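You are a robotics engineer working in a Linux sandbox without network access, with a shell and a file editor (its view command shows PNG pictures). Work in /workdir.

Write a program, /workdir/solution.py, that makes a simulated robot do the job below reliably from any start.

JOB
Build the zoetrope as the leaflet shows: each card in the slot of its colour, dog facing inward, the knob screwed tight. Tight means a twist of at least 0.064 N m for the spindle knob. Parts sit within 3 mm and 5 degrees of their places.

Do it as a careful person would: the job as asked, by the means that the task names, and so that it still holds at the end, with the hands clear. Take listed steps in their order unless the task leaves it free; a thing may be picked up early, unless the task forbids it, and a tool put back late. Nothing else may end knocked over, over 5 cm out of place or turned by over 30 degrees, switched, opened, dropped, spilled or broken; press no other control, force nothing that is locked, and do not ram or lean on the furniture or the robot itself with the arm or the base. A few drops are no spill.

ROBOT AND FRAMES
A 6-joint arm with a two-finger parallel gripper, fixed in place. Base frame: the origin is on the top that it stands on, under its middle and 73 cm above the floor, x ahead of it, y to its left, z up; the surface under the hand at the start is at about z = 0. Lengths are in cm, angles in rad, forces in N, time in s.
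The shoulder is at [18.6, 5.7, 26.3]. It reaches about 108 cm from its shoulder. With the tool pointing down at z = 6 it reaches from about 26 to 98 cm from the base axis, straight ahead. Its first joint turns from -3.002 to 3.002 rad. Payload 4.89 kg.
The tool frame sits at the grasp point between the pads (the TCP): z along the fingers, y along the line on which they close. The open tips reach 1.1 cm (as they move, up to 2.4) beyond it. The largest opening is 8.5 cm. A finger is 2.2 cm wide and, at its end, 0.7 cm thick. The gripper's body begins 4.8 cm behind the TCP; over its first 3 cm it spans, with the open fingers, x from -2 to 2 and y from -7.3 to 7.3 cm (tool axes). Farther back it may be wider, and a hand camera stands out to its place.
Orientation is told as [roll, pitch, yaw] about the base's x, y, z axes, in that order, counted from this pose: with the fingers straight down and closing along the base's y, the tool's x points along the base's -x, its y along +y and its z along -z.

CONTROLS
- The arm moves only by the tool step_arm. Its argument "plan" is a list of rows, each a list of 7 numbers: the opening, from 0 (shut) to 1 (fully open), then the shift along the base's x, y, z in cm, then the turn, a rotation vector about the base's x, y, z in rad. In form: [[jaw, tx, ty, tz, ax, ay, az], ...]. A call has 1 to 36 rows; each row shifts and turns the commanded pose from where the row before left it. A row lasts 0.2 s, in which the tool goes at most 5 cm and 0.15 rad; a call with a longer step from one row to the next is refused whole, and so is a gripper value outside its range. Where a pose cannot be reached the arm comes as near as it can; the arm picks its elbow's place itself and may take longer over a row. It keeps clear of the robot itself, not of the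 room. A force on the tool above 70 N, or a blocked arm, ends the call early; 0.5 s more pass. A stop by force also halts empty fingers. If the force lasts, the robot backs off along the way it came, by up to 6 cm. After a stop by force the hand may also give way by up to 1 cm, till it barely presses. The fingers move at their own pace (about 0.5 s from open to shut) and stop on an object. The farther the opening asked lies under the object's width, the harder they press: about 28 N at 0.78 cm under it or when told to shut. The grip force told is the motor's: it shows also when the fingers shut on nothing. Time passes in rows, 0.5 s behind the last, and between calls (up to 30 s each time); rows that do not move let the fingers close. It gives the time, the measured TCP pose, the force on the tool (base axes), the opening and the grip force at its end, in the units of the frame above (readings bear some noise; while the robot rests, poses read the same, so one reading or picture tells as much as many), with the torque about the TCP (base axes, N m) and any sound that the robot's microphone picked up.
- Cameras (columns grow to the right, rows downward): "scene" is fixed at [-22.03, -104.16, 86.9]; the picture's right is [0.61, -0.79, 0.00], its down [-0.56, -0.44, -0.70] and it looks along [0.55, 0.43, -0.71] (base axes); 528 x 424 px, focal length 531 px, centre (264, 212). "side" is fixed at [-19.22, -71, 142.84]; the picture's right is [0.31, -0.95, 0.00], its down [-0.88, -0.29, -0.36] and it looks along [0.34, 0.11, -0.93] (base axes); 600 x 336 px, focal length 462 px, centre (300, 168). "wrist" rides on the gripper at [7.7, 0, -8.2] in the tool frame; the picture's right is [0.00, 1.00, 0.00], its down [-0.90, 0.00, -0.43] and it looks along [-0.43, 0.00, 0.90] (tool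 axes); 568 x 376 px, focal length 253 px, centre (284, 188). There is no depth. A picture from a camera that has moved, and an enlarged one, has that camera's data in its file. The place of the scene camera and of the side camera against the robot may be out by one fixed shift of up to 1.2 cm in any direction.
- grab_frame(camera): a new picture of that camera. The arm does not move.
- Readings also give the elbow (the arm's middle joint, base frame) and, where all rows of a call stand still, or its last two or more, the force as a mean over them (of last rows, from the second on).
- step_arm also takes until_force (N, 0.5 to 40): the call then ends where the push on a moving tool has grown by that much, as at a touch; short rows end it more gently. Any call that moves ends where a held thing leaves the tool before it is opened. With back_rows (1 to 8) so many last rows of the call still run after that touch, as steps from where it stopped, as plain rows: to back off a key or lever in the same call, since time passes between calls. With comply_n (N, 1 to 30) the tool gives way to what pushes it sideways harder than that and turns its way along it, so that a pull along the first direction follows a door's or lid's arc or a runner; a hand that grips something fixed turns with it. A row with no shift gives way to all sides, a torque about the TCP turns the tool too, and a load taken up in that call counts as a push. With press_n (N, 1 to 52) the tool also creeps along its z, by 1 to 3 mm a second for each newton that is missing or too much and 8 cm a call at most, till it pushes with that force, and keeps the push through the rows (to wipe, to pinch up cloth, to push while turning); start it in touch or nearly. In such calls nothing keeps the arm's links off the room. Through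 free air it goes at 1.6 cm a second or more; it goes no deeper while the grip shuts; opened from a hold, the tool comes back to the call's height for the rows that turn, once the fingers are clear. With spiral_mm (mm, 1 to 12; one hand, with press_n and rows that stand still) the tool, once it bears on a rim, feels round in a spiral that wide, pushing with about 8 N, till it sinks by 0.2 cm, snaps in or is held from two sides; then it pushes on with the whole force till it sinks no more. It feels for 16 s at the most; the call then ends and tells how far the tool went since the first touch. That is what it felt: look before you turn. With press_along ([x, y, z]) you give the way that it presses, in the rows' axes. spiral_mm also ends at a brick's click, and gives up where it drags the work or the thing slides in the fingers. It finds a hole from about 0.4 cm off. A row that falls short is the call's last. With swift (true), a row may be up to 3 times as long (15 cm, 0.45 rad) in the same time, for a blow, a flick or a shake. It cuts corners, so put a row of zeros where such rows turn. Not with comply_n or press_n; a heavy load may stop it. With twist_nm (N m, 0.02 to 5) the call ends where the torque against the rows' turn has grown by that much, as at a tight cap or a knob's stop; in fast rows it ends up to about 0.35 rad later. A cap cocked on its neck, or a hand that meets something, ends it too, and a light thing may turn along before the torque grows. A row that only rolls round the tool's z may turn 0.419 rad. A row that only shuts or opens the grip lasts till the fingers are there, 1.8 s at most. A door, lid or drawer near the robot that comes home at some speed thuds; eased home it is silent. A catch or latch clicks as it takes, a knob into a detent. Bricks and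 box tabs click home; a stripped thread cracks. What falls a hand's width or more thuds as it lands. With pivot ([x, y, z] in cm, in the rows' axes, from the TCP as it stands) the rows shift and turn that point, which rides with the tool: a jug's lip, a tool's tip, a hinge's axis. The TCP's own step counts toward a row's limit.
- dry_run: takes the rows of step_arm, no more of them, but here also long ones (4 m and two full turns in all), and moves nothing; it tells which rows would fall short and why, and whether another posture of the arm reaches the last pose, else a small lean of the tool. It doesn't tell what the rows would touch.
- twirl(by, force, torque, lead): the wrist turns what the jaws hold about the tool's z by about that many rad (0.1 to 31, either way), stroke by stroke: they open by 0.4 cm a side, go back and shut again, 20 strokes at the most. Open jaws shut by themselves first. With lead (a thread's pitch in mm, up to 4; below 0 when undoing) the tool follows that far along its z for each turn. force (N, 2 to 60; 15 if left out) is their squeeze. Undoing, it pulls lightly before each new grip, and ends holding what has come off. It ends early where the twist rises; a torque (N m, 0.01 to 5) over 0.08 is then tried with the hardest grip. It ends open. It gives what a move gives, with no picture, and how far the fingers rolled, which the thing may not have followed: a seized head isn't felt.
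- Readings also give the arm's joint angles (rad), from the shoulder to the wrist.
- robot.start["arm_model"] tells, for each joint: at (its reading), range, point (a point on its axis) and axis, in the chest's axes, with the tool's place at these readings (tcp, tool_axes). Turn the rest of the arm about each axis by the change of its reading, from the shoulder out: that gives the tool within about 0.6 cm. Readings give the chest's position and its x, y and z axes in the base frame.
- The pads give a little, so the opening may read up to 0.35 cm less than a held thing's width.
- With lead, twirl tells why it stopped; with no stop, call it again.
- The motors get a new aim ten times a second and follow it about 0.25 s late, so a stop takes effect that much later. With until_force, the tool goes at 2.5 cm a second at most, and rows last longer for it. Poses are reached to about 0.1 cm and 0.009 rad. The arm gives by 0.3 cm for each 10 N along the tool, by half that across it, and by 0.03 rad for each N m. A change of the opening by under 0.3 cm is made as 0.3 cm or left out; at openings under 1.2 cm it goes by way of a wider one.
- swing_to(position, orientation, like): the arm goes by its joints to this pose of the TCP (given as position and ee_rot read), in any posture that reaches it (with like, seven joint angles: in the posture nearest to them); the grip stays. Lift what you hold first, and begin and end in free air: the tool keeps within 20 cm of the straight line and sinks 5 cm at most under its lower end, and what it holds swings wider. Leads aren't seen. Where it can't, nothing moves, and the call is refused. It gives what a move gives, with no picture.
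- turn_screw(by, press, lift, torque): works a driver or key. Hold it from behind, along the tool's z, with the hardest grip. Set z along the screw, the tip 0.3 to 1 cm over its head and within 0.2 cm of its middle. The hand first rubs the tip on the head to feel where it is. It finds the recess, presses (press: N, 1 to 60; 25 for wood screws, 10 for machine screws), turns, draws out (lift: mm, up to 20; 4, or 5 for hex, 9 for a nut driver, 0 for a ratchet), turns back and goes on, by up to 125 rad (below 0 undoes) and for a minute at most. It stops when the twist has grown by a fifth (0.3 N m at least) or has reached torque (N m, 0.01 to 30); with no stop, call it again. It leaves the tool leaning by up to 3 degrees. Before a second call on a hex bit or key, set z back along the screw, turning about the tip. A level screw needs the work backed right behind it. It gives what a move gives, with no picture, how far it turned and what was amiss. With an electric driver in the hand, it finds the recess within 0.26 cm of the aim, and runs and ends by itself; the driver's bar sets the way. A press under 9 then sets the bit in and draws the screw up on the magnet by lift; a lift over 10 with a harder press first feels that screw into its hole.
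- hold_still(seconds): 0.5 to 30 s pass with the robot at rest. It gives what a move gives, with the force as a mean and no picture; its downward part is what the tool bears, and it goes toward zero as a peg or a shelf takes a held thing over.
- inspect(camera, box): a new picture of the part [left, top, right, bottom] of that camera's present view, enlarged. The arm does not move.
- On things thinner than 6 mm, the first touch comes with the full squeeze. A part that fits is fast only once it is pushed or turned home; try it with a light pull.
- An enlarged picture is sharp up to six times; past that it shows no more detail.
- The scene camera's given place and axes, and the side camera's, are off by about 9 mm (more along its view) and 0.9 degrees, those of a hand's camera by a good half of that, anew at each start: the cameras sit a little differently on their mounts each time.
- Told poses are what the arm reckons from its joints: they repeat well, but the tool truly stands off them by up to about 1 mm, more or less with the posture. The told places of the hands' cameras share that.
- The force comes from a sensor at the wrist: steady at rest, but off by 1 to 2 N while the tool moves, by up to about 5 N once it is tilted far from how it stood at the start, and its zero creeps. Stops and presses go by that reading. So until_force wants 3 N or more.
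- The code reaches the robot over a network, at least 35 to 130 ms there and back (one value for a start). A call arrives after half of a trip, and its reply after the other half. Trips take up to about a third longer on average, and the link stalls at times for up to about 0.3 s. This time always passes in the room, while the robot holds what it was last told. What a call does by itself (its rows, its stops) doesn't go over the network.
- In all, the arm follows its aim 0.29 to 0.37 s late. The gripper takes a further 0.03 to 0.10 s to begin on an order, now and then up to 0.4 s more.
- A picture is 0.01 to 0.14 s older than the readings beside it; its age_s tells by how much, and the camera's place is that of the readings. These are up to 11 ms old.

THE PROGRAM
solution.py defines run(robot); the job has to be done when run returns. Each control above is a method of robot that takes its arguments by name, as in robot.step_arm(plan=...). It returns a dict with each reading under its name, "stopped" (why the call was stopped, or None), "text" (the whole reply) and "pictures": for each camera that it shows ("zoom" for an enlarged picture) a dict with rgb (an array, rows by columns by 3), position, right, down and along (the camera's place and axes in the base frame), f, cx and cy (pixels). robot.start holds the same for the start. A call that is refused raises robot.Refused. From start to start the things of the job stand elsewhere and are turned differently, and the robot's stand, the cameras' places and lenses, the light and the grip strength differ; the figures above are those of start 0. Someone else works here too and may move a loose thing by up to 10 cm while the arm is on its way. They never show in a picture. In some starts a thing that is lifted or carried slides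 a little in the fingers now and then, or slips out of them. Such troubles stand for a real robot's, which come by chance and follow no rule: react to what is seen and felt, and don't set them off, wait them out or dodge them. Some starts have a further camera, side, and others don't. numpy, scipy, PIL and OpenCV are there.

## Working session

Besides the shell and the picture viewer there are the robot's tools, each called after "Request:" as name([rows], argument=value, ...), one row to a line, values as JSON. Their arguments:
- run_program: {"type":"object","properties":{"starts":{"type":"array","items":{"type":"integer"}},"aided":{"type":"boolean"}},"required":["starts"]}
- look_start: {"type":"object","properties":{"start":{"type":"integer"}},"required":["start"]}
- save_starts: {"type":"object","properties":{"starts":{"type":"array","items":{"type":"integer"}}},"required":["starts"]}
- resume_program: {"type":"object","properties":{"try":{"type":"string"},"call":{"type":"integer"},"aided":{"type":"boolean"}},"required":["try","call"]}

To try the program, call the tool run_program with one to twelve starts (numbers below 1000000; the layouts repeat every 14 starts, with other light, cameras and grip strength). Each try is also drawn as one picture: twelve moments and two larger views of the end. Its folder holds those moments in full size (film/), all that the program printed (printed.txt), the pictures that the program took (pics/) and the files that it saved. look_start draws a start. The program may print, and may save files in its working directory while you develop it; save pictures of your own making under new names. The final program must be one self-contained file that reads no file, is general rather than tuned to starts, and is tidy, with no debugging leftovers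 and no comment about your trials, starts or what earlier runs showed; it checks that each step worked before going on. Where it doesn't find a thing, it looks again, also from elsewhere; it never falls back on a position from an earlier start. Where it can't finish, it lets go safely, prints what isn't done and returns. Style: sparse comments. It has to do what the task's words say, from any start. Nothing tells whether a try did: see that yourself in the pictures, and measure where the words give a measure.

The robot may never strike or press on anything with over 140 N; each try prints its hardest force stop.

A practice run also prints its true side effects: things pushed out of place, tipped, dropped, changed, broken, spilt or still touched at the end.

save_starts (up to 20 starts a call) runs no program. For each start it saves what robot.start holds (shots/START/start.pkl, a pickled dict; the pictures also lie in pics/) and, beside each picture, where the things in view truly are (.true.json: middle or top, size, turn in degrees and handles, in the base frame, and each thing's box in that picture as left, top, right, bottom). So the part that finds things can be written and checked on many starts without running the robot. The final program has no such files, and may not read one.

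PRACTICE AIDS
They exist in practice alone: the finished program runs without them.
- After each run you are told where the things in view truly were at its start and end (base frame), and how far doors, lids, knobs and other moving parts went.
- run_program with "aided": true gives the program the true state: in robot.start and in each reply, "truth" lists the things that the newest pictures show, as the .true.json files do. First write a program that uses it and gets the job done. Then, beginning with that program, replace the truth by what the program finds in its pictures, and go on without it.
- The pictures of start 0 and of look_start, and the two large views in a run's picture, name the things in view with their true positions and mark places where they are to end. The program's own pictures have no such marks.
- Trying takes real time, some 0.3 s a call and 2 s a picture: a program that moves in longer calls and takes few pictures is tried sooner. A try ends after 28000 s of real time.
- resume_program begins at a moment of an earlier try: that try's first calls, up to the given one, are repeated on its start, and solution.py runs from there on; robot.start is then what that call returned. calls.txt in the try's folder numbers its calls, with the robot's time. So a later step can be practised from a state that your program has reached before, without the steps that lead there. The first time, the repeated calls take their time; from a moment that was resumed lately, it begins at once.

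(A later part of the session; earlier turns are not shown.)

Request:
run_program(starts=[0], aided=true)

```text
start 0: the program ran to its end; ended at 2 s after 13 calls; force stops 0; side effects: none; picture: runs/002_start0/film.png
truly, at the start (base frame, cm): zoetrope foot middle [30.5, -55.3, 4.1], turned 112.0 degrees; picture card middle [34.9, -38.5, 5.5], turned -89.0 degrees; picture card middle [39.6, -68.7, 5.5], turned -90.0 degrees; picture card middle [39.7, -30.4, 5.5], turned -89.0 degrees; picture card middle [44.6, -76.7, 5.5], turned -90.0 degrees; picture card middle [34.7, -30.5, 5.5], turned -89.0 degrees; picture card middle [44.6, -68.7, 5.5], turned -90.0 degrees; picture card middle [39.6, -76.7, 5.5], turned -90.0 degrees; picture card middle [39.9, -38.4, 5.5], turned -89.0 degrees; slotted turntable middle [37.5, -93.0, 1.4], turned 8.0 degrees; rim ring middle [33.5, -13.5, 0.7], turned 114.0 degrees; bearing collar middle [17.6, -33.8, 0.9], turned -31.0 degrees; nylon washer middle [24.6, -74.5, 2.3], turned 55.0 degrees; nylon washer middle [21.4, -79.1, 2.3], turned 55.0 degrees; spindle knob middle [42.9, -60.7, 1.2], turned -108.0 degrees; card rack middle [37.3, -34.5, 1.5], turned -89.0 degrees
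truly, at the end (base frame, cm): zoetrope foot middle [30.5, -55.3, 4.1], turned 112.0 degrees; picture card middle [34.9, -38.5, 5.5], turned -89.0 degrees; picture card middle [39.6, -68.7, 5.5], turned -90.0 degrees; picture card middle [39.7, -30.4, 5.5], turned -89.0 degrees; picture card middle [44.6, -76.7, 5.5], turned -90.0 degrees; picture card middle [34.7, -30.5, 5.5], turned -89.0 degrees; picture card middle [44.6, -68.7, 5.5], turned -90.0 degrees; picture card middle [39.6, -76.7, 5.5], turned -90.0 degrees; picture card middle [39.9, -38.4, 5.5], turned -89.0 degrees; slotted turntable middle [37.5, -93.0, 1.4], turned 8.0 degrees; rim ring middle [33.5, -13.5, 0.7], turned 114.0 degrees; bearing collar middle [17.6, -33.8, 0.9], turned -31.0 degrees; nylon washer middle [24.6, -74.5, 2.3], turned 55.0 degrees; nylon washer middle [21.4, -79.1, 2.3], turned 55.0 degrees; spindle knob middle [42.9, -60.7, 1.2], turned -108.0 degrees; card rack middle [37.3, -34.5, 1.5], turned -89.0 degrees
': 0.066, 'rgb': (424, 528, 3)}}}
{'stopped': None, 'text': '4.71 times; it has an f, cx and cy of its own', '4.71 times; it has an f, cx and cy of its own': '', 'pictures': {'zoom': {'position': array([ -22.03, -104.16,   86.9 ]), 'right': array([ 0.6139, -0.7894,  0.    ]), 'down': array([-0.5636, -0.4383, -0.7002]), 'along': array([ 0.5528,  0.4298, -0.7139]), 'f': 2502.7, 'cx': -400.3, 'cy': -296.8, 'age_s': 0.099, 'rgb': (424, 528, 3)}}}
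{'stopped': None, 'text': '4.99 times; it has an f, cx and cy of its own', '4.99 times; it has an f, cx and cy of its own': '', 'pictures': {'zoom': {'position': array([ -22.03, -104.16,   86.9 ]), 'right': array([ 0.6139, -0.7894,  0.    ]), 'down': array([-0.5636, -0.4383, -0.7002]), 'along': array([ 0.5528,  0.4298, -0.7139]), 'f': 2649.9, 'cx': 720.4, 'cy': 409.0, 'age_s': 0.075, 'rgb': (424, 528, 3)}}}
{'stopped': None, 'text': '4.71 times; it has an f, cx and cy of its own', '4.71 times; it has an f, cx and cy of its own': '', 'pictures': {'zoom': {'position': array([ -22.03, -104.16,   86.9 ]), 'right': array([ 0.6139, -0.7894,  0.    ]), 'down': array([-0.5636, -0.4383, -0.7002]), 'along': array([ 0.5528,  0.4298, -0.7139]), 'f': 2502.7, 'cx': -35.2, 'cy': 80.1, 'age_s': 0.091, 'rgb': (424, 528, 3)}}}
{'stopped': None, 'text': '6.52 times; it has an f, cx and cy of its own', '6.52 times; it has an f, cx and cy of its own': '', 'pictures': {'zoom': {'position': array([ -22.03, -104.16,   86.9 ]), 'right': array([ 0.6139, -0.7894,  0.    ]), 'down': array([-0.5636, -0.4383, -0.7002]), 'along': array([ 0.5528,  0.4298, -0.7139]), 'f': 3465.3, 'cx': 94.4, 'cy': -541.4, 'age_s': 0.068, 'rgb': (424, 528, 3)}}}
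{'stopped': None, 'text': '6.52 times; it has an f, cx and cy of its own', '6.52 times; it has an f, cx and cy of its own': '', 'pictures': {'zoom': {'position': array([ -22.03, -104.16,   86.9 ]), 'right': array([ 0.6139, -0.7894,  0.    ]), 'down': array([-0.5636, -0.4383, -0.7002]), 'along': array([ 0.5528,  0.4298, -0.7139]), 'f': 3465.3, 'cx': 518.4, 'cy': 13.0, 'age_s': 0.034, 'rgb': (424, 528, 3)}}}
{'stopped': None, 'text': '6.60 times; it has an f, cx and cy of its own', '6.60 times; it has an f, cx and cy of its own': '', 'pictures': {'zoom': {'position': array([ -22.03, -104.16,   86.9 ]), 'right': array([ 0.6139, -0.7894,  0.    ]), 'down': array([-0.5636, -0.4383, -0.7002]), 'along': array([ 0.5528,  0.4298, -0.7139]), 'f': 3506.1, 'cx': 1346.4, 'cy': 588.2, 'age_s': 0.06, 'rgb': (424, 528, 3)}}}
```

```bash
cd /workdir; ls runs/002_start0 runs/002_start0/*/; head -c 1500 runs/002_start0/printed.txt; cat runs/002_start0/calls.txt; cat > mont.py <<'E'
import sys,cv2,numpy as np
def mont(files,cols,out,scale=1):
    L=[cv2.imread(f) if isinstance(f,str) else f for f in files]
    h=max(i.shape[0] for i in L);w=max(i.shape[1] for i in L)
    L=[cv2.copyMakeBorder(i,0,h-i.shape[0],0,w-i.shape[1],cv2.BORDER_CONSTANT) for i in L]
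    while len(L)%cols:L.append(L[0]*0)
    M=np.vstack([np.hstack(L[i:i+cols]) for i in range(0,len(L),cols)])
    if scale!=1:M=cv2.resize(M,None,fx=scale,fy=scale,interpolation=cv2.INTER_AREA if scale<1 else cv2.INTER_CUBIC)
    cv2.imwrite(out,M)
if __name__=='__main__':
    mont(sys.argv[4:],int(sys.argv[1]),sys.argv[3],float(sys.argv[2]))
E
python3 mont.py 3 1 /tmp/a.png $(ls runs/002_start0/pics/*zoom*.png | sed -n 2,13p)
```

```text
runs/002_start0:
calls.txt
film
film.png
pics
printed.txt
solution.py

runs/002_start0/film/:
00_0s.png
01_0s.png
02_0s.png
03_0s.png
04_0s.png
05_0s.png
06_2s.png
07_2s.png
08_2s.png
09_2s.png
10_2s.png
11_2s.png

runs/002_start0/pics/:
000_scene.json
000_scene.png
000_side.json
000_side.png
000_wrist.json
000_wrist.png
001_zoom.json
001_zoom.png
002_zoom.json
002_zoom.png
003_zoom.json
003_zoom.png
004_zoom.json
004_zoom.png
005_zoom.json
005_zoom.png
006_zoom.json
006_zoom.png
007_zoom.json
007_zoom.png
008_zoom.json
008_zoom.png
009_zoom.json
009_zoom.png
010_zoom.json
010_zoom.png
011_zoom.json
011_zoom.png
012_zoom.json
012_zoom.png
013_zoom.json
013_zoom.png
dict_keys(['stopped', 'text', 'time_s', 'position', 'ee_rot', 'wrist_force', 'torque', 'width', 'finger_force', 'joint angles', 'elbow', 'chest position', 'chest axes', 'truth', 'pictures', 'arm_model'])
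[{'name': 'zoetrope foot', 'centre': [30.5, -55.3, 4.1], 'size': [12.8, 12.8, 8.2], 'yaw': 112.0, 'tilt': 0, 'foot_top_z': [0.0, 8.2]}, {'name': 'picture card', 'centre': [34.9, -38.5, 5.5], 'size': [5.0, 0.3, 7.8], 'yaw': -89.0, 'tilt': 0, 'foot_top_z': [1.6, 9.4]}, {'name': 'picture card', 'centre': [39.6, -68.7, 5.5], 'size': [5.0, 0.3, 7.8], 'yaw': -90.0, 'tilt': 0, 'foot_top_z': [1.6, 9.4]}, {'name': 'picture card', 'centre': [39.7, -30.4, 5.5], 'size': [5.0, 0.3, 7.8], 'yaw': -89.0, 'tilt': 0, 'foot_top_z': [1.6, 9.4]}, {'name': 'picture card', 'centre': [44.6, -76.7, 5.5], 'size': [5.0, 0.3, 7.8], 'yaw': -90.0, 'tilt': 0, 'foot_top_z': [1.6, 9.4]}, {'name': 'picture card', 'centre': [34.7, -30.5, 5.5], 'size': [5.0, 0.3, 7.8], 'yaw': -89.0, 'tilt': 0, 'foot_top_z': [1.6, 9.4]}, {'name': 'picture card', 'centre': [44.6, -68.7, 5.5], 'size': [5.0, 0.3, 7.8], 'yaw': -90.0, 'tilt': 0, 'foot_top_z': [1.6, 9.4]}, {'name': 'picture card', 'centre': [39.6, -76.7, 5.5], 'size': [5.0, 0.3, 7.8], 'yaw': -90.0, 'tilt': 0, 'foot_top_z': [1.6, 9.4]}, {'name': 'picture card', 'centre': [39.9, -38.4, 5.5], 'size': [5.0, 0.3, 7.8], 'yaw': -89.0, 'tilt': 0, 'foot_top_z': [1.6, 9.4]}, {'name': 'slotted turntable', 'centre': [37.5, -93.0, 1.4], 'size': [15.8, 15.8, 2.8], 'yaw': 8.0, 'tilt1 0.1 s inspect
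2 0.2 s inspect
3 0.2 s inspect
4 0.4 s inspect
5 0.5 s inspect
6 0.6 s inspect
7 0.7 s inspect
8 0.8 s inspect
9 0.9 s inspect
10 1.2 s inspect
11 1.3 s inspect
12 1.4 s inspect
13 1.6 s inspect
```

View /tmp/a.png

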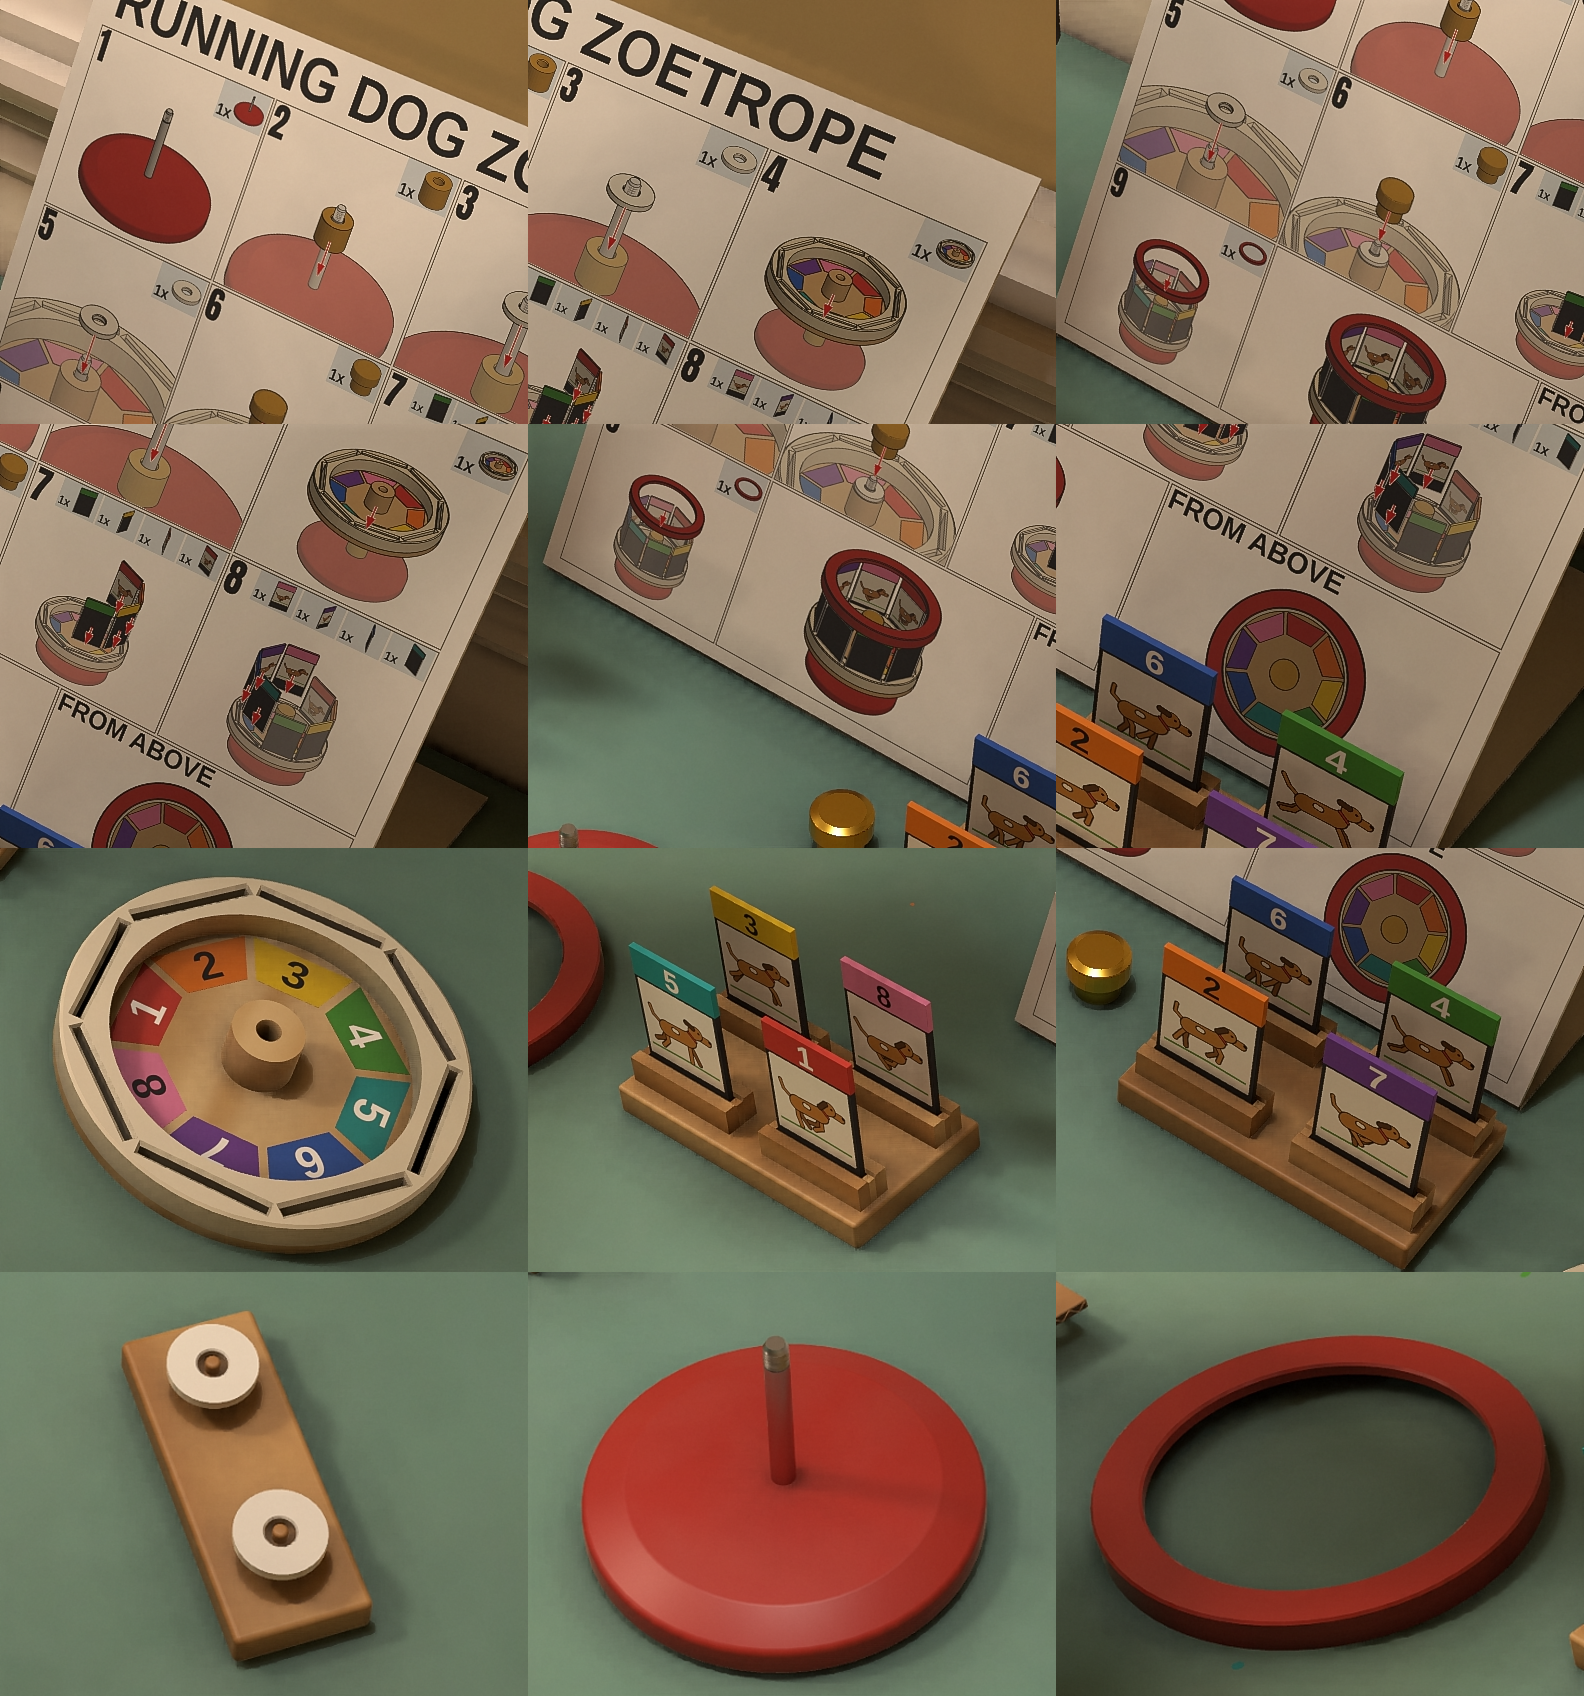

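```bash
cd /workdir; python3 - <<'E'
import pickle,numpy as np,json,glob
for s in range(14):
    d=pickle.load(open(f'/workdir/shots/{s}/start.pkl','rb'))
    m=d['arm_model']
    T={}
    for f in glob.glob(f'/workdir/shots/{s}/pics/*.true.json'):
        for t in json.load(open(f))['things']:
            T[(t['name'],tuple(t['centre']))]=t
    print(s,m['point'][0],d['chest position'],np.round(d['chest axes'][0],4),[ (k[1],T[k]['yaw']) for k in sorted(T) if k[0]=='picture card'], [T[k]['size'] for k in T if 'block' in k[0]])
E
cat > solution.py <<'E'
import numpy as np, time
from scipy.spatial.transform import Rotation as Rot
R0=np.diag([-1.,1,-1])
def run(robot):
    S={'r':robot.start}
    def pose():
        r=S['r']; return np.array(r['position']),Rot.from_euler('xyz',r['ee_rot']).as_matrix()@R0
    def go(p,R,jaw=1,v=4.5):
        p0,Ra=pose()
        d=np.array(p)-p0; w=Rot.from_matrix(R@Ra.T).as_rotvec()
        n=int(max(1,np.ceil(np.linalg.norm(d)/v),np.ceil(np.linalg.norm(w)/.14)))
        t=time.time()
        S['r']=r=robot.step_arm(plan=[[jaw,*(d/n),*(w/n)]]*n+[[jaw,0,0,0,0,0,0]])
        print('go',np.round(p,2),n,r['position'],r['ee_rot'],r['width'],r['wrist_force'],r['stopped'],list(r.get('pictures',{})),round(time.time()-t,1),r['time_s'])
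        return r
    def yaw(a): return Rot.from_euler('z',a).as_matrix()@R0
    def zoom(P,half):
        p,R=pose()
        c=p+R@[7.7,0,-8.2]
        d=np.array(P)-c
        X=d@(R@[0,1,0]);Y=d@(R@[-.9,0,-.43]);Z=d@(R@[-.43,0,.9])
        u,v,h=284+253*X/Z,188+253*Y/Z,253*half/Z
        t=time.time()
        r=robot.inspect(camera='wrist',box=[int(max(0,u-h)),int(max(0,v-h)),int(min(568,u+h)),int(min(376,v+h))])
        print(r['text'],r['pictures']['zoom']['rgb'].shape,round(time.time()-t,1))
    r=go([30,-50,25],yaw(0)); print(r['text'])
    print(robot.dry_run(plan=[[1,7.5,-43,-22,0,0,0]])['text'])
    for P,half,h in (([30.5,-55.3,3],8,12),([17.6,-33.8,1],2.5,6),([23,-76.8,2],6,8)):
        go([*pose()[0][:2],20],yaw(0))
        go([P[0]+2,P[1],20],yaw(0))
        go([P[0]+2,P[1],h],yaw(0))
        zoom(P,half)
    go([25,-76,20],yaw(0))
    R=Rot.from_rotvec(np.array([-.94,-.33,0])*.45).as_matrix()@yaw(np.radians(109))
    go([35,-85,20],yaw(np.radians(109)))
    go([36,-89,12],R)
    zoom([37.5,-93,1],9)
    zoom([37.5,-93,2],3)
    zoom([37.5,-86.5,2],3.5)
    go([35,-75,20],yaw(np.radians(90)))
    go([42,-62,16],yaw(np.radians(90)))
    zoom([42.9,-60.7,1],3)
    go([34,-35,16],yaw(np.radians(0)))
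    zoom([37.3,-34.5,5],9)
    go([37.3,-34.5,16],yaw(np.radians(90)))
    zoom([37.3,-34.5,5],9)
    go([34,-14,12],yaw(np.radians(0)))
    zoom([33.5,-13.5,1],9)
    for j in (0.5,0.25,0):
        go([34,-14,12],yaw(np.radians(0)),j)
        robot.grab_frame(camera='wrist')
E
```

```text
0 [6.0, 0.0, 0.0] [0.01, -0.02, 26.31] [1.e+00 4.e-04 0.e+00] [((34.7, -30.5, 5.5), -89.0), ((34.9, -38.5, 5.5), -89.0), ((39.6, -76.7, 5.5), -90.0), ((39.6, -68.7, 5.5), -90.0), ((39.7, -30.4, 5.5), -89.0), ((39.9, -38.4, 5.5), -89.0), ((44.6, -76.7, 5.5), -90.0), ((44.6, -68.7, 5.5), -90.0)] []
1 [6.0, 0.0, 0.0] [0.01, -0.0, 26.3] [1.e+00 4.e-04 0.e+00] [((23.0, -25.9, 5.5), -78.0), ((24.7, -33.7, 5.5), -78.0), ((27.9, -24.9, 5.5), -78.0), ((29.6, -64.4, 5.5), -77.0), ((29.6, -32.7, 5.5), -78.0), ((31.4, -72.2, 5.5), -77.0), ((34.4, -63.2, 5.5), -77.0), ((36.2, -71.0, 5.5), -77.0)] []
2 [6.0, 0.0, 0.0] [-0.01, -0.01, 26.3] [1. 0. 0.] [((45.5, 6.1, 5.5), -59.0), ((49.6, -0.8, 5.5), -59.0), ((49.8, 8.6, 5.5), -59.0), ((53.9, 1.8, 5.5), -59.0), ((68.0, -24.5, 5.5), -39.0), ((71.1, -20.6, 5.5), -39.0), ((74.2, -29.6, 5.5), -39.0), ((77.4, -25.7, 5.5), -39.0)] [[10.0, 4.0, 2.5]]
3 [6.0, 0.0, 0.0] [-0.02, -0.0, 26.29] [1. 0. 0.] [((32.0, -72.7, 5.5), -77.0), ((32.7, -44.8, 5.5), -97.0), ((33.6, -36.8, 5.5), -97.0), ((33.8, -80.5, 5.5), -77.0), ((36.9, -71.6, 5.5), -77.0), ((37.7, -45.4, 5.5), -97.0), ((38.6, -37.4, 5.5), -97.0), ((38.7, -79.3, 5.5), -77.0)] []
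4 [6.0, 0.0, 0.0] [0.01, -0.0, 26.31] [1. 0. 0.] [((33.3, 1.3, 5.5), -21.0), ((35.0, 6.0, 5.5), -21.0), ((40.8, -1.5, 5.5), -21.0), ((42.5, 3.2, 5.5), -21.0), ((71.3, -23.8, 5.5), -29.0), ((73.7, -19.4, 5.5), -29.0), ((78.3, -27.7, 5.5), -29.0), ((80.7, -23.3, 5.5), -29.0)] [[10.0, 4.0, 2.5]]
5 [6.0, 0.0, 0.0] [0.0, -0.0, 26.29] [1. 0. 0.] [((29.3, -42.8, 5.5), -93.0), ((29.5, -78.2, 5.5), -93.0), ((29.7, -34.8, 5.5), -93.0), ((29.8, -70.2, 5.5), -93.0), ((34.3, -43.1, 5.5), -93.0), ((34.4, -78.4, 5.5), -93.0), ((34.7, -35.1, 5.5), -93.0), ((34.8, -70.4, 5.5), -93.0)] []
6 [6.0, 0.0, 0.0] [0.02, 0.0, 26.3] [1.e+00 4.e-04 0.e+00] [((25.0, -40.2, 5.5), -106.0), ((27.3, -32.5, 5.5), -106.0), ((29.8, -41.6, 5.5), -106.0), ((32.1, -33.9, 5.5), -106.0), ((34.0, -84.5, 5.5), -93.0), ((34.5, -76.5, 5.5), -93.0), ((39.0, -84.8, 5.5), -93.0), ((39.5, -76.8, 5.5), -93.0)] []
7 [6.0, 0.0, 0.0] [-0.0, -0.01, 26.31] [1. 0. 0.] [((49.2, -8.0, 5.5), -46.0), ((52.7, -4.5, 5.5), -46.0), ((54.7, -13.7, 5.5), -46.0), ((58.3, -10.2, 5.5), -46.0), ((76.4, -33.3, 5.5), -43.0), ((79.8, -29.6, 5.5), -43.0), ((82.2, -38.7, 5.5), -43.0), ((85.6, -35.1, 5.5), -43.0)] []
8 [6.0, 0.0, 0.0] [0.0, 0.0, 26.29] [1. 0. 0.] [((28.2, -79.8, 5.5), -122.0), ((29.5, -45.3, 5.5), -92.0), ((29.8, -37.3, 5.5), -92.0), ((32.4, -82.4, 5.5), -122.0), ((32.4, -73.0, 5.5), -122.0), ((34.5, -45.5, 5.5), -92.0), ((34.8, -37.5, 5.5), -92.0), ((36.6, -75.6, 5.5), -122.0)] []
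9 [6.0, 0.0, 0.0] [-0.01, 0.01, 26.29] [1.e+00 4.e-04 0.e+00] [((24.3, -33.6, 5.5), -91.0), ((24.4, -25.6, 5.5), -91.0), ((29.3, -33.8, 5.5), -91.0), ((29.4, -25.8, 5.5), -91.0), ((32.8, -73.3, 5.5), -92.0), ((33.0, -65.3, 5.5), -92.0), ((37.8, -73.4, 5.5), -92.0), ((38.0, -65.4, 5.5), -92.0)] [[10.0, 4.0, 2.5]]
10 [6.0, 0.0, 0.0] [0.0, 0.0, 26.31] [1.e+00 4.e-04 0.e+00] [((29.5, -31.7, 5.5), -90.0), ((29.5, -23.7, 5.5), -90.0), ((30.9, -69.0, 5.5), -120.0), ((34.5, -31.8, 5.5), -90.0), ((34.5, -23.8, 5.5), -90.0), ((34.8, -62.1, 5.5), -120.0), ((35.2, -71.5, 5.5), -120.0), ((39.2, -64.6, 5.5), -120.0)] [[10.0, 4.0, 2.5]]
11 [6.0, 0.0, 0.0] [0.0, 0.02, 26.32] [1.e+00 4.e-04 0.e+00] [((35.5, -77.8, 5.5), -97.0), ((36.4, -69.8, 5.5), -97.0), ((37.2, -47.6, 5.5), -94.0), ((37.7, -39.6, 5.5), -94.0), ((40.5, -78.4, 5.5), -97.0), ((41.4, -70.4, 5.5), -97.0), ((42.2, -47.9, 5.5), -94.0), ((42.7, -39.9, 5.5), -94.0)] [[10.0, 4.0, 2.5]]
12 [6.0, 0.0, 0.0] [0.02, 0.0, 26.3] [1. 0. 0.] [((36.3, -12.5, 5.5), -14.0), ((37.6, -7.7, 5.5), -14.0), ((44.1, -14.5, 5.5), -14.0), ((45.3, -9.7, 5.5), -14.0), ((67.8, -25.0, 5.5), -50.0), ((71.7, -21.7, 5.5), -50.0), ((73.0, -31.1, 5.5), -50.0), ((76.8, -27.8, 5.5), -50.0)] [[10.0, 4.0, 2.5]]
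13 [6.0, 0.0, 0.0] [-0.0, -0.0, 26.3] [1. 0. 0.] [((54.6, -3.8, 5.5), -50.0), ((58.4, -0.6, 5.5), -50.0), ((59.7, -10.0, 5.5), -50.0), ((63.5, -6.8, 5.5), -50.0), ((80.8, -33.6, 5.5), -51.0), ((84.7, -30.5, 5.5), -51.0), ((85.8, -39.8, 5.5), -51.0), ((89.7, -36.7, 5.5), -51.0)] []
```

Request:
run_program(starts=[0], aided=true)

```text
start 0: the program ran to its end; ended at 42 s after 35 calls; force stops 0; side effects: none; picture: runs/003_start0/film.png
truly, at the start (base frame, cm): zoetrope foot middle [30.5, -55.3, 4.1], turned 112.0 degrees; picture card middle [34.9, -38.5, 5.5], turned -89.0 degrees; picture card middle [39.6, -68.7, 5.5], turned -90.0 degrees; picture card middle [39.7, -30.4, 5.5], turned -89.0 degrees; picture card middle [44.6, -76.7, 5.5], turned -90.0 degrees; picture card middle [34.7, -30.5, 5.5], turned -89.0 degrees; picture card middle [44.6, -68.7, 5.5], turned -90.0 degrees; picture card middle [39.6, -76.7, 5.5], turned -90.0 degrees; picture card middle [39.9, -38.4, 5.5], turned -89.0 degrees; slotted turntable middle [37.5, -93.0, 1.4], turned 8.0 degrees; rim ring middle [33.5, -13.5, 0.7], turned 114.0 degrees; bearing collar middle [17.6, -33.8, 0.9], turned -31.0 degrees; nylon washer middle [24.6, -74.5, 2.3], turned 55.0 degrees; nylon washer middle [21.4, -79.1, 2.3], turned 55.0 degrees; spindle knob middle [42.9, -60.7, 1.2], turned -108.0 degrees; card rack middle [37.3, -34.5, 1.5], turned -89.0 degrees
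truly, at the end (base frame, cm): zoetrope foot middle [30.5, -55.3, 4.1], turned 112.0 degrees; picture card middle [34.9, -38.5, 5.5], turned -89.0 degrees; picture card middle [39.6, -68.7, 5.5], turned -90.0 degrees; picture card middle [39.7, -30.4, 5.5], turned -89.0 degrees; picture card middle [44.6, -76.7, 5.5], turned -90.0 degrees; picture card middle [34.7, -30.5, 5.5], turned -89.0 degrees; picture card middle [44.6, -68.7, 5.5], turned -90.0 degrees; picture card middle [39.6, -76.7, 5.5], turned -90.0 degrees; picture card middle [39.9, -38.4, 5.5], turned -89.0 degrees; slotted turntable middle [37.5, -93.0, 1.4], turned 8.0 degrees; rim ring middle [33.5, -13.5, 0.7], turned 114.0 degrees; bearing collar middle [17.6, -33.8, 0.9], turned -31.0 degrees; nylon washer middle [24.6, -74.5, 2.3], turned 55.0 degrees; nylon washer middle [21.4, -79.1, 2.3], turned 55.0 degrees; spindle knob middle [42.9, -60.7, 1.2], turned -108.0 degrees; corrugated pad middle [26.8, 3.0, 1.8], turned 0.0 degrees
, 12.02] [0.002, 0.002, 0.002] 8.52 [-0.1, 0.4, -0.2] None [] 0.6 5.7
1.66 times; it has an f, cx and cy of its own (376, 568, 3) 0.5
go [ 32.53 -55.22  20.  ] 2 [32.48, -55.26, 19.97] [0.002, 0.002, 0.002] 8.52 [0.6, 0.5, -0.2] None [] 0.6 7.1
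go [ 19.6 -33.8  20. ] 6 [19.64, -33.78, 20.05] [-0.004, -0.004, 0.002] 8.52 [0.2, 0.6, -0.4] None [] 0.9 9.2
go [ 19.6 -33.8   6. ] 4 [19.6, -33.73, 6.05] [0.002, -0.002, -0.007] 8.52 [0.0, 0.4, 0.2] None [] 0.7 11.0
4.27 times; it has an f, cx and cy of its own (376, 568, 3) 0.4
go [ 19.6  -33.73  20.  ] 4 [19.55, -33.76, 19.98] [0.001, 0.004, 0.001] 8.52 [0.2, 0.8, -0.4] None [] 0.7 12.8
go [ 25.  -76.8  20. ] 10 [25.03, -76.78, 20.0] [0.0, 0.0, 0.002] 8.52 [0.3, 0.8, 0.7] None [] 1.2 15.8
go [ 25.  -76.8   8. ] 3 [24.96, -76.83, 7.96] [0.0, -0.002, 0.002] 8.52 [0.2, 0.7, 0.2] None [] 0.7 17.3
1.88 times; it has an f, cx and cy of its own (376, 568, 3) 0.4
go [ 25 -76  20] 3 [25.02, -75.91, 19.99] [0.0, -0.002, 0.002] 8.52 [-0.5, 0.0, -0.1] None [] 0.7 19.0
go [ 35 -85  20] 14 [33.82, -83.91, 19.99] [0.0, 0.0, 1.66] 8.52 [0.0, -0.1, -0.4] None [] 1.4 22.3
go [ 36 -89  12] 4 [34.33, -84.6, 19.01] [-0.003, 0.057, 1.658] 8.52 [0.0, 0.6, 0.4] None [] 0.4 23.2
2.32 times; it has an f, cx and cy of its own (376, 568, 3) 0.5
5.70 times; it has an f, cx and cy of its own (376, 568, 3) 0.3
5.45 times; it has an f, cx and cy of its own (376, 568, 3) 0.3
go [ 35 -75  20] 3 [34.98, -74.9, 20.02] [-0.002, 0.005, 1.578] 8.52 [0.3, 0.1, 0.2] None [] 0.7 25.1
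go [ 42 -62  16] 4 [42.05, -61.98, 15.99] [0.003, -0.002, 1.571] 8.52 [-0.1, 0.1, 0.0] None [] 0.8 26.8
6.06 times; it has an f, cx and cy of its own (376, 568, 3) 0.3
go [ 34 -35  16] 12 [33.97, -34.99, 15.98] [-0.002, 0.0, 0.002] 8.52 [0.1, -0.1, 0.1] None [] 1.4 30.3
1.82 times; it has an f, cx and cy of its own (376, 568, 3) 0.5
go [ 37.3 -34.5  16. ] 12 [37.38, -34.56, 15.98] [0.004, 0.004, 1.564] 8.52 [0.1, 0.3, -0.1] None [] 1.3 33.7
1.70 times; it has an f, cx and cy of its own (376, 568, 3) 0.4
go [ 34 -14  12] 12 [33.98, -13.98, 12.02] [-0.002, -0.003, 0.002] 8.52 [0.5, 0.1, 0.3] None [] 1.4 37.2
1.69 times; it has an f, cx and cy of its own (376, 568, 3) 0.4
go [ 34 -14  12] 1 [33.99, -14.0, 12.02] [0.007, 0.002, 0.003] 4.29 [0.2, 0.1, 0.4] None [] 0.8 39.0
go [ 34 -14  12] 1 [34.06, -14.09, 12.0] [-0.002, -0.005, -0.005] 2.07 [0.2, 0.2, -0.2] None [] 0.6 40.3
go [ 34 -14  12] 1 [33.94, -13.95, 12.01] [-0.007, 0.002, 0.003] 0.0 [-0.2, 0.1, -0.1] None [] 0.6 41.5
```

```bash
cd /workdir; head -c 2500 runs/003_start0/printed.txt; python3 mont.py 3 1 /tmp/a.png $(ls runs/003_start0/pics/*.png | tail -n +4)
```

```text
go [ 30 -50  25] 3 [29.94, -49.99, 24.98] [0.0, 0.0, 0.002] 8.52 [0.5, 0.0, 0.2] None [] 0.6 1.5
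time_s: 1.5
position: [29.94, -49.99, 24.98]
ee_rot: [0.0, 0.0, 0.002]
wrist_force: [0.5, 0.0, 0.2]
torque: [0.02, 0.07, 0.0]
width: 8.52
finger_force: 0.0
joint angles: [-1.368, 0.22, 0.0, 1.845, 2.065, 1.571, -1.37]
elbow: [8.5, -8.89, 67.83]
joints allow a turn about the tool's z of: [4.363, -1.571]
chest position: [0.01, -0.02, 26.31]
chest axes: [[1.0, -0.0001, 0.0], [0.0001, 1.0, 0.0], [0.0, 0.0, 1.0]]
would fall short: row 1 (row 1: joint 3 at its end (1 is at the shoulder); short by 6.3 cm and 0.0 rad; no clear posture reaches the last pose from here)
go [ 29.94 -49.99  20.  ] 2 [29.94, -49.99, 19.98] [0.0, 0.0, 0.002] 8.52 [0.3, -0.2, 0.6] None [] 0.5 3.0
go [ 32.5 -55.3  20. ] 2 [32.52, -55.37, 20.02] [0.0, 0.0, -0.007] 8.52 [-0.1, 0.1, 0.2] None [] 0.5 4.3
go [ 32.5 -55.3  12. ] 2 [32.53, -55.22, 12.02] [0.002, 0.002, 0.002] 8.52 [-0.1, 0.4, -0.2] None [] 0.6 5.7
1.66 times; it has an f, cx and cy of its own (376, 568, 3) 0.5
go [ 32.53 -55.22  20.  ] 2 [32.48, -55.26, 19.97] [0.002, 0.002, 0.002] 8.52 [0.6, 0.5, -0.2] None [] 0.6 7.1
go [ 19.6 -33.8  20. ] 6 [19.64, -33.78, 20.05] [-0.004, -0.004, 0.002] 8.52 [0.2, 0.6, -0.4] None [] 0.9 9.2
go [ 19.6 -33.8   6. ] 4 [19.6, -33.73, 6.05] [0.002, -0.002, -0.007] 8.52 [0.0, 0.4, 0.2] None [] 0.7 11.0
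4.27 times; it has an f, cx and cy of its own (376, 568, 3) 0.4
go [ 19.6  -33.73  20.  ] 4 [19.55, -33.76, 19.98] [0.001, 0.004, 0.001] 8.52 [0.2, 0.8, -0.4] None [] 0.7 12.8
go [ 25.  -76.8  20. ] 10 [25.03, -76.78, 20.0] [0.0, 0.0, 0.002] 8.52 [0.3, 0.8, 0.7] None [] 1.2 15.8
go [ 25.  -76.8   8. ] 3 [24.96, -76.83, 7.96] [0.0, -0.002, 0.002] 8.52 [0.2, 0.7, 0.2] None [] 0.7 17.3
1.88 times; it has an f, cx and cy of its own (376, 568, 3) 0.4
go [ 25 -76  20] 3 [25.02, -75.91, 19.99] [0.0, -0.002, 0.002] 8.52 [-0.5, 0.0, -0.1] None [] 0.7 19.0
go [ 35 -85  20] 14 [33.82, -83.91, 19.99] [0.0, 0.0, 1.66] 8.52 [0.0, -0.1, -0.4] None [] 1.4 22.3
go [ 36 -89  12] 4 [34.33, -84.6, 19.01] [-0.003, 0.057, 1.658] 8.52 [0.0, 0.6, 0.4] None [] 0.4 23.2
2.32 times; it has an f, cx and cy of its own (376, 568, 3) 0.5
5.70 times; it has an f, cx and cy of its own (376, 568, 3) 0.3
5.45 times; it has an f, cx and cy of its own (376, 568, 3) 0.3
go [ 35 -75  20] 3 [34.98, -74.9, 20.02] [-0.002, 0.005, 1.578] 8.52 [0.3, 0.1, 0.2] None [] 0.7 25.1
go [ 42 -62  16] 4 [42.05, -61.98, 15.99] [0.003, -0.002, 1.571] 8.52 [-0.
```

View /tmp/a.png

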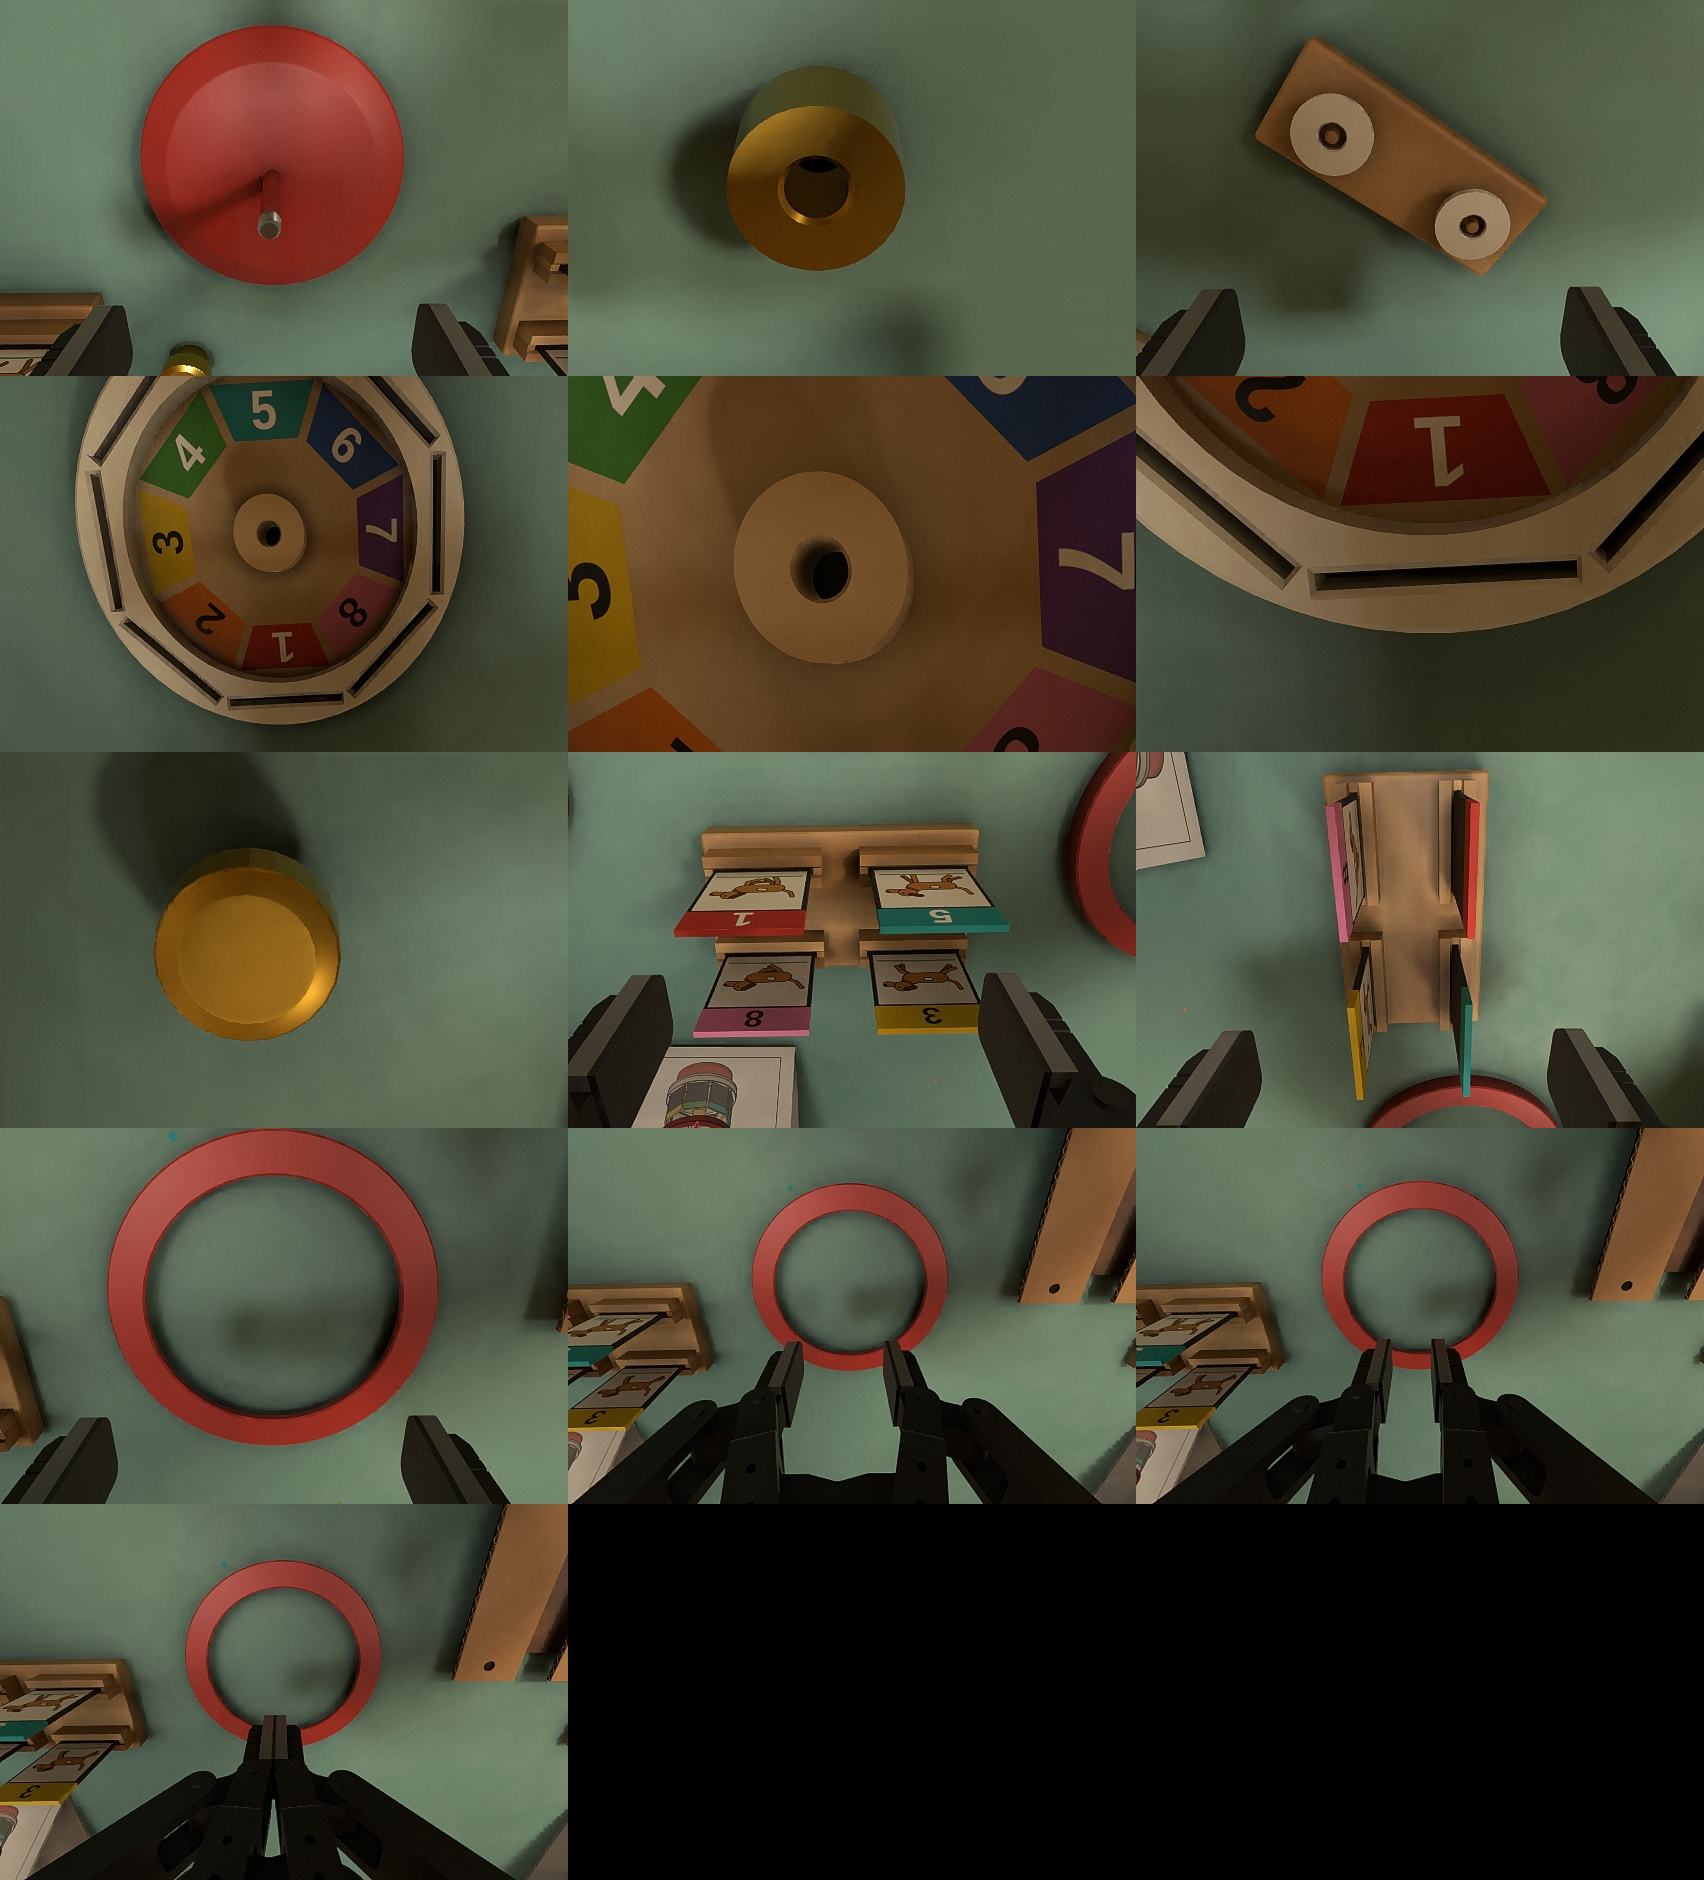

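```bash
cd /workdir; cat > solution.py <<'E'
import numpy as np, time, pickle
from scipy.spatial.transform import Rotation as Rot
R0=np.diag([-1.,1,-1])
def run(robot):
    L=[]
    def rec(tag,r):
        g=robot.grab_frame(camera='wrist'); c=g['pictures']['wrist']
        R=Rot.from_euler('xyz',r['ee_rot']).as_matrix()@R0
        C=np.array([c['right'],c['down'],c['along']]).T
        print(tag,r['position'],r['ee_rot'],r['joint angles'],np.round(R.T@(c['position']-r['position']),3),np.round(Rot.from_matrix(R.T@C).as_euler('xyz',degrees=True),3),r['wrist_force'],r['torque'])
        L.append((tag,r,c))
        return g
    print(rec('start',robot.start).keys())
    rec('mv',robot.step_arm(plan=[[1,-7/5,-13/5,-15/5,0,0,0]]*5))
    for i in range(3): rec('hold',robot.hold_still(seconds=0.5))
    for i in range(4): rec('zero',robot.step_arm(plan=[[1,0,0,0,0,0,0]]))
    for i in range(6): rec('x+.02',robot.step_arm(plan=[[1,0.02,0,0,0,0,0]]))
    for i in range(6): rec('y+.05',robot.step_arm(plan=[[1,0,0.05,0,0,0,0]]))
    for i in range(6): rec('z+-1',robot.step_arm(plan=[[1,0,0,(-1)**i,0,0,0]]))
    for i in range(4): rec('z+-1 slow',robot.step_arm(plan=[[1,0,0,(-1)**i/5,0,0,0]]*5+[[1,0,0,0,0,0,0]]*3))
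    pickle.dump(L,open('log.pkl','wb'))
E
```

```text
(no output)
```

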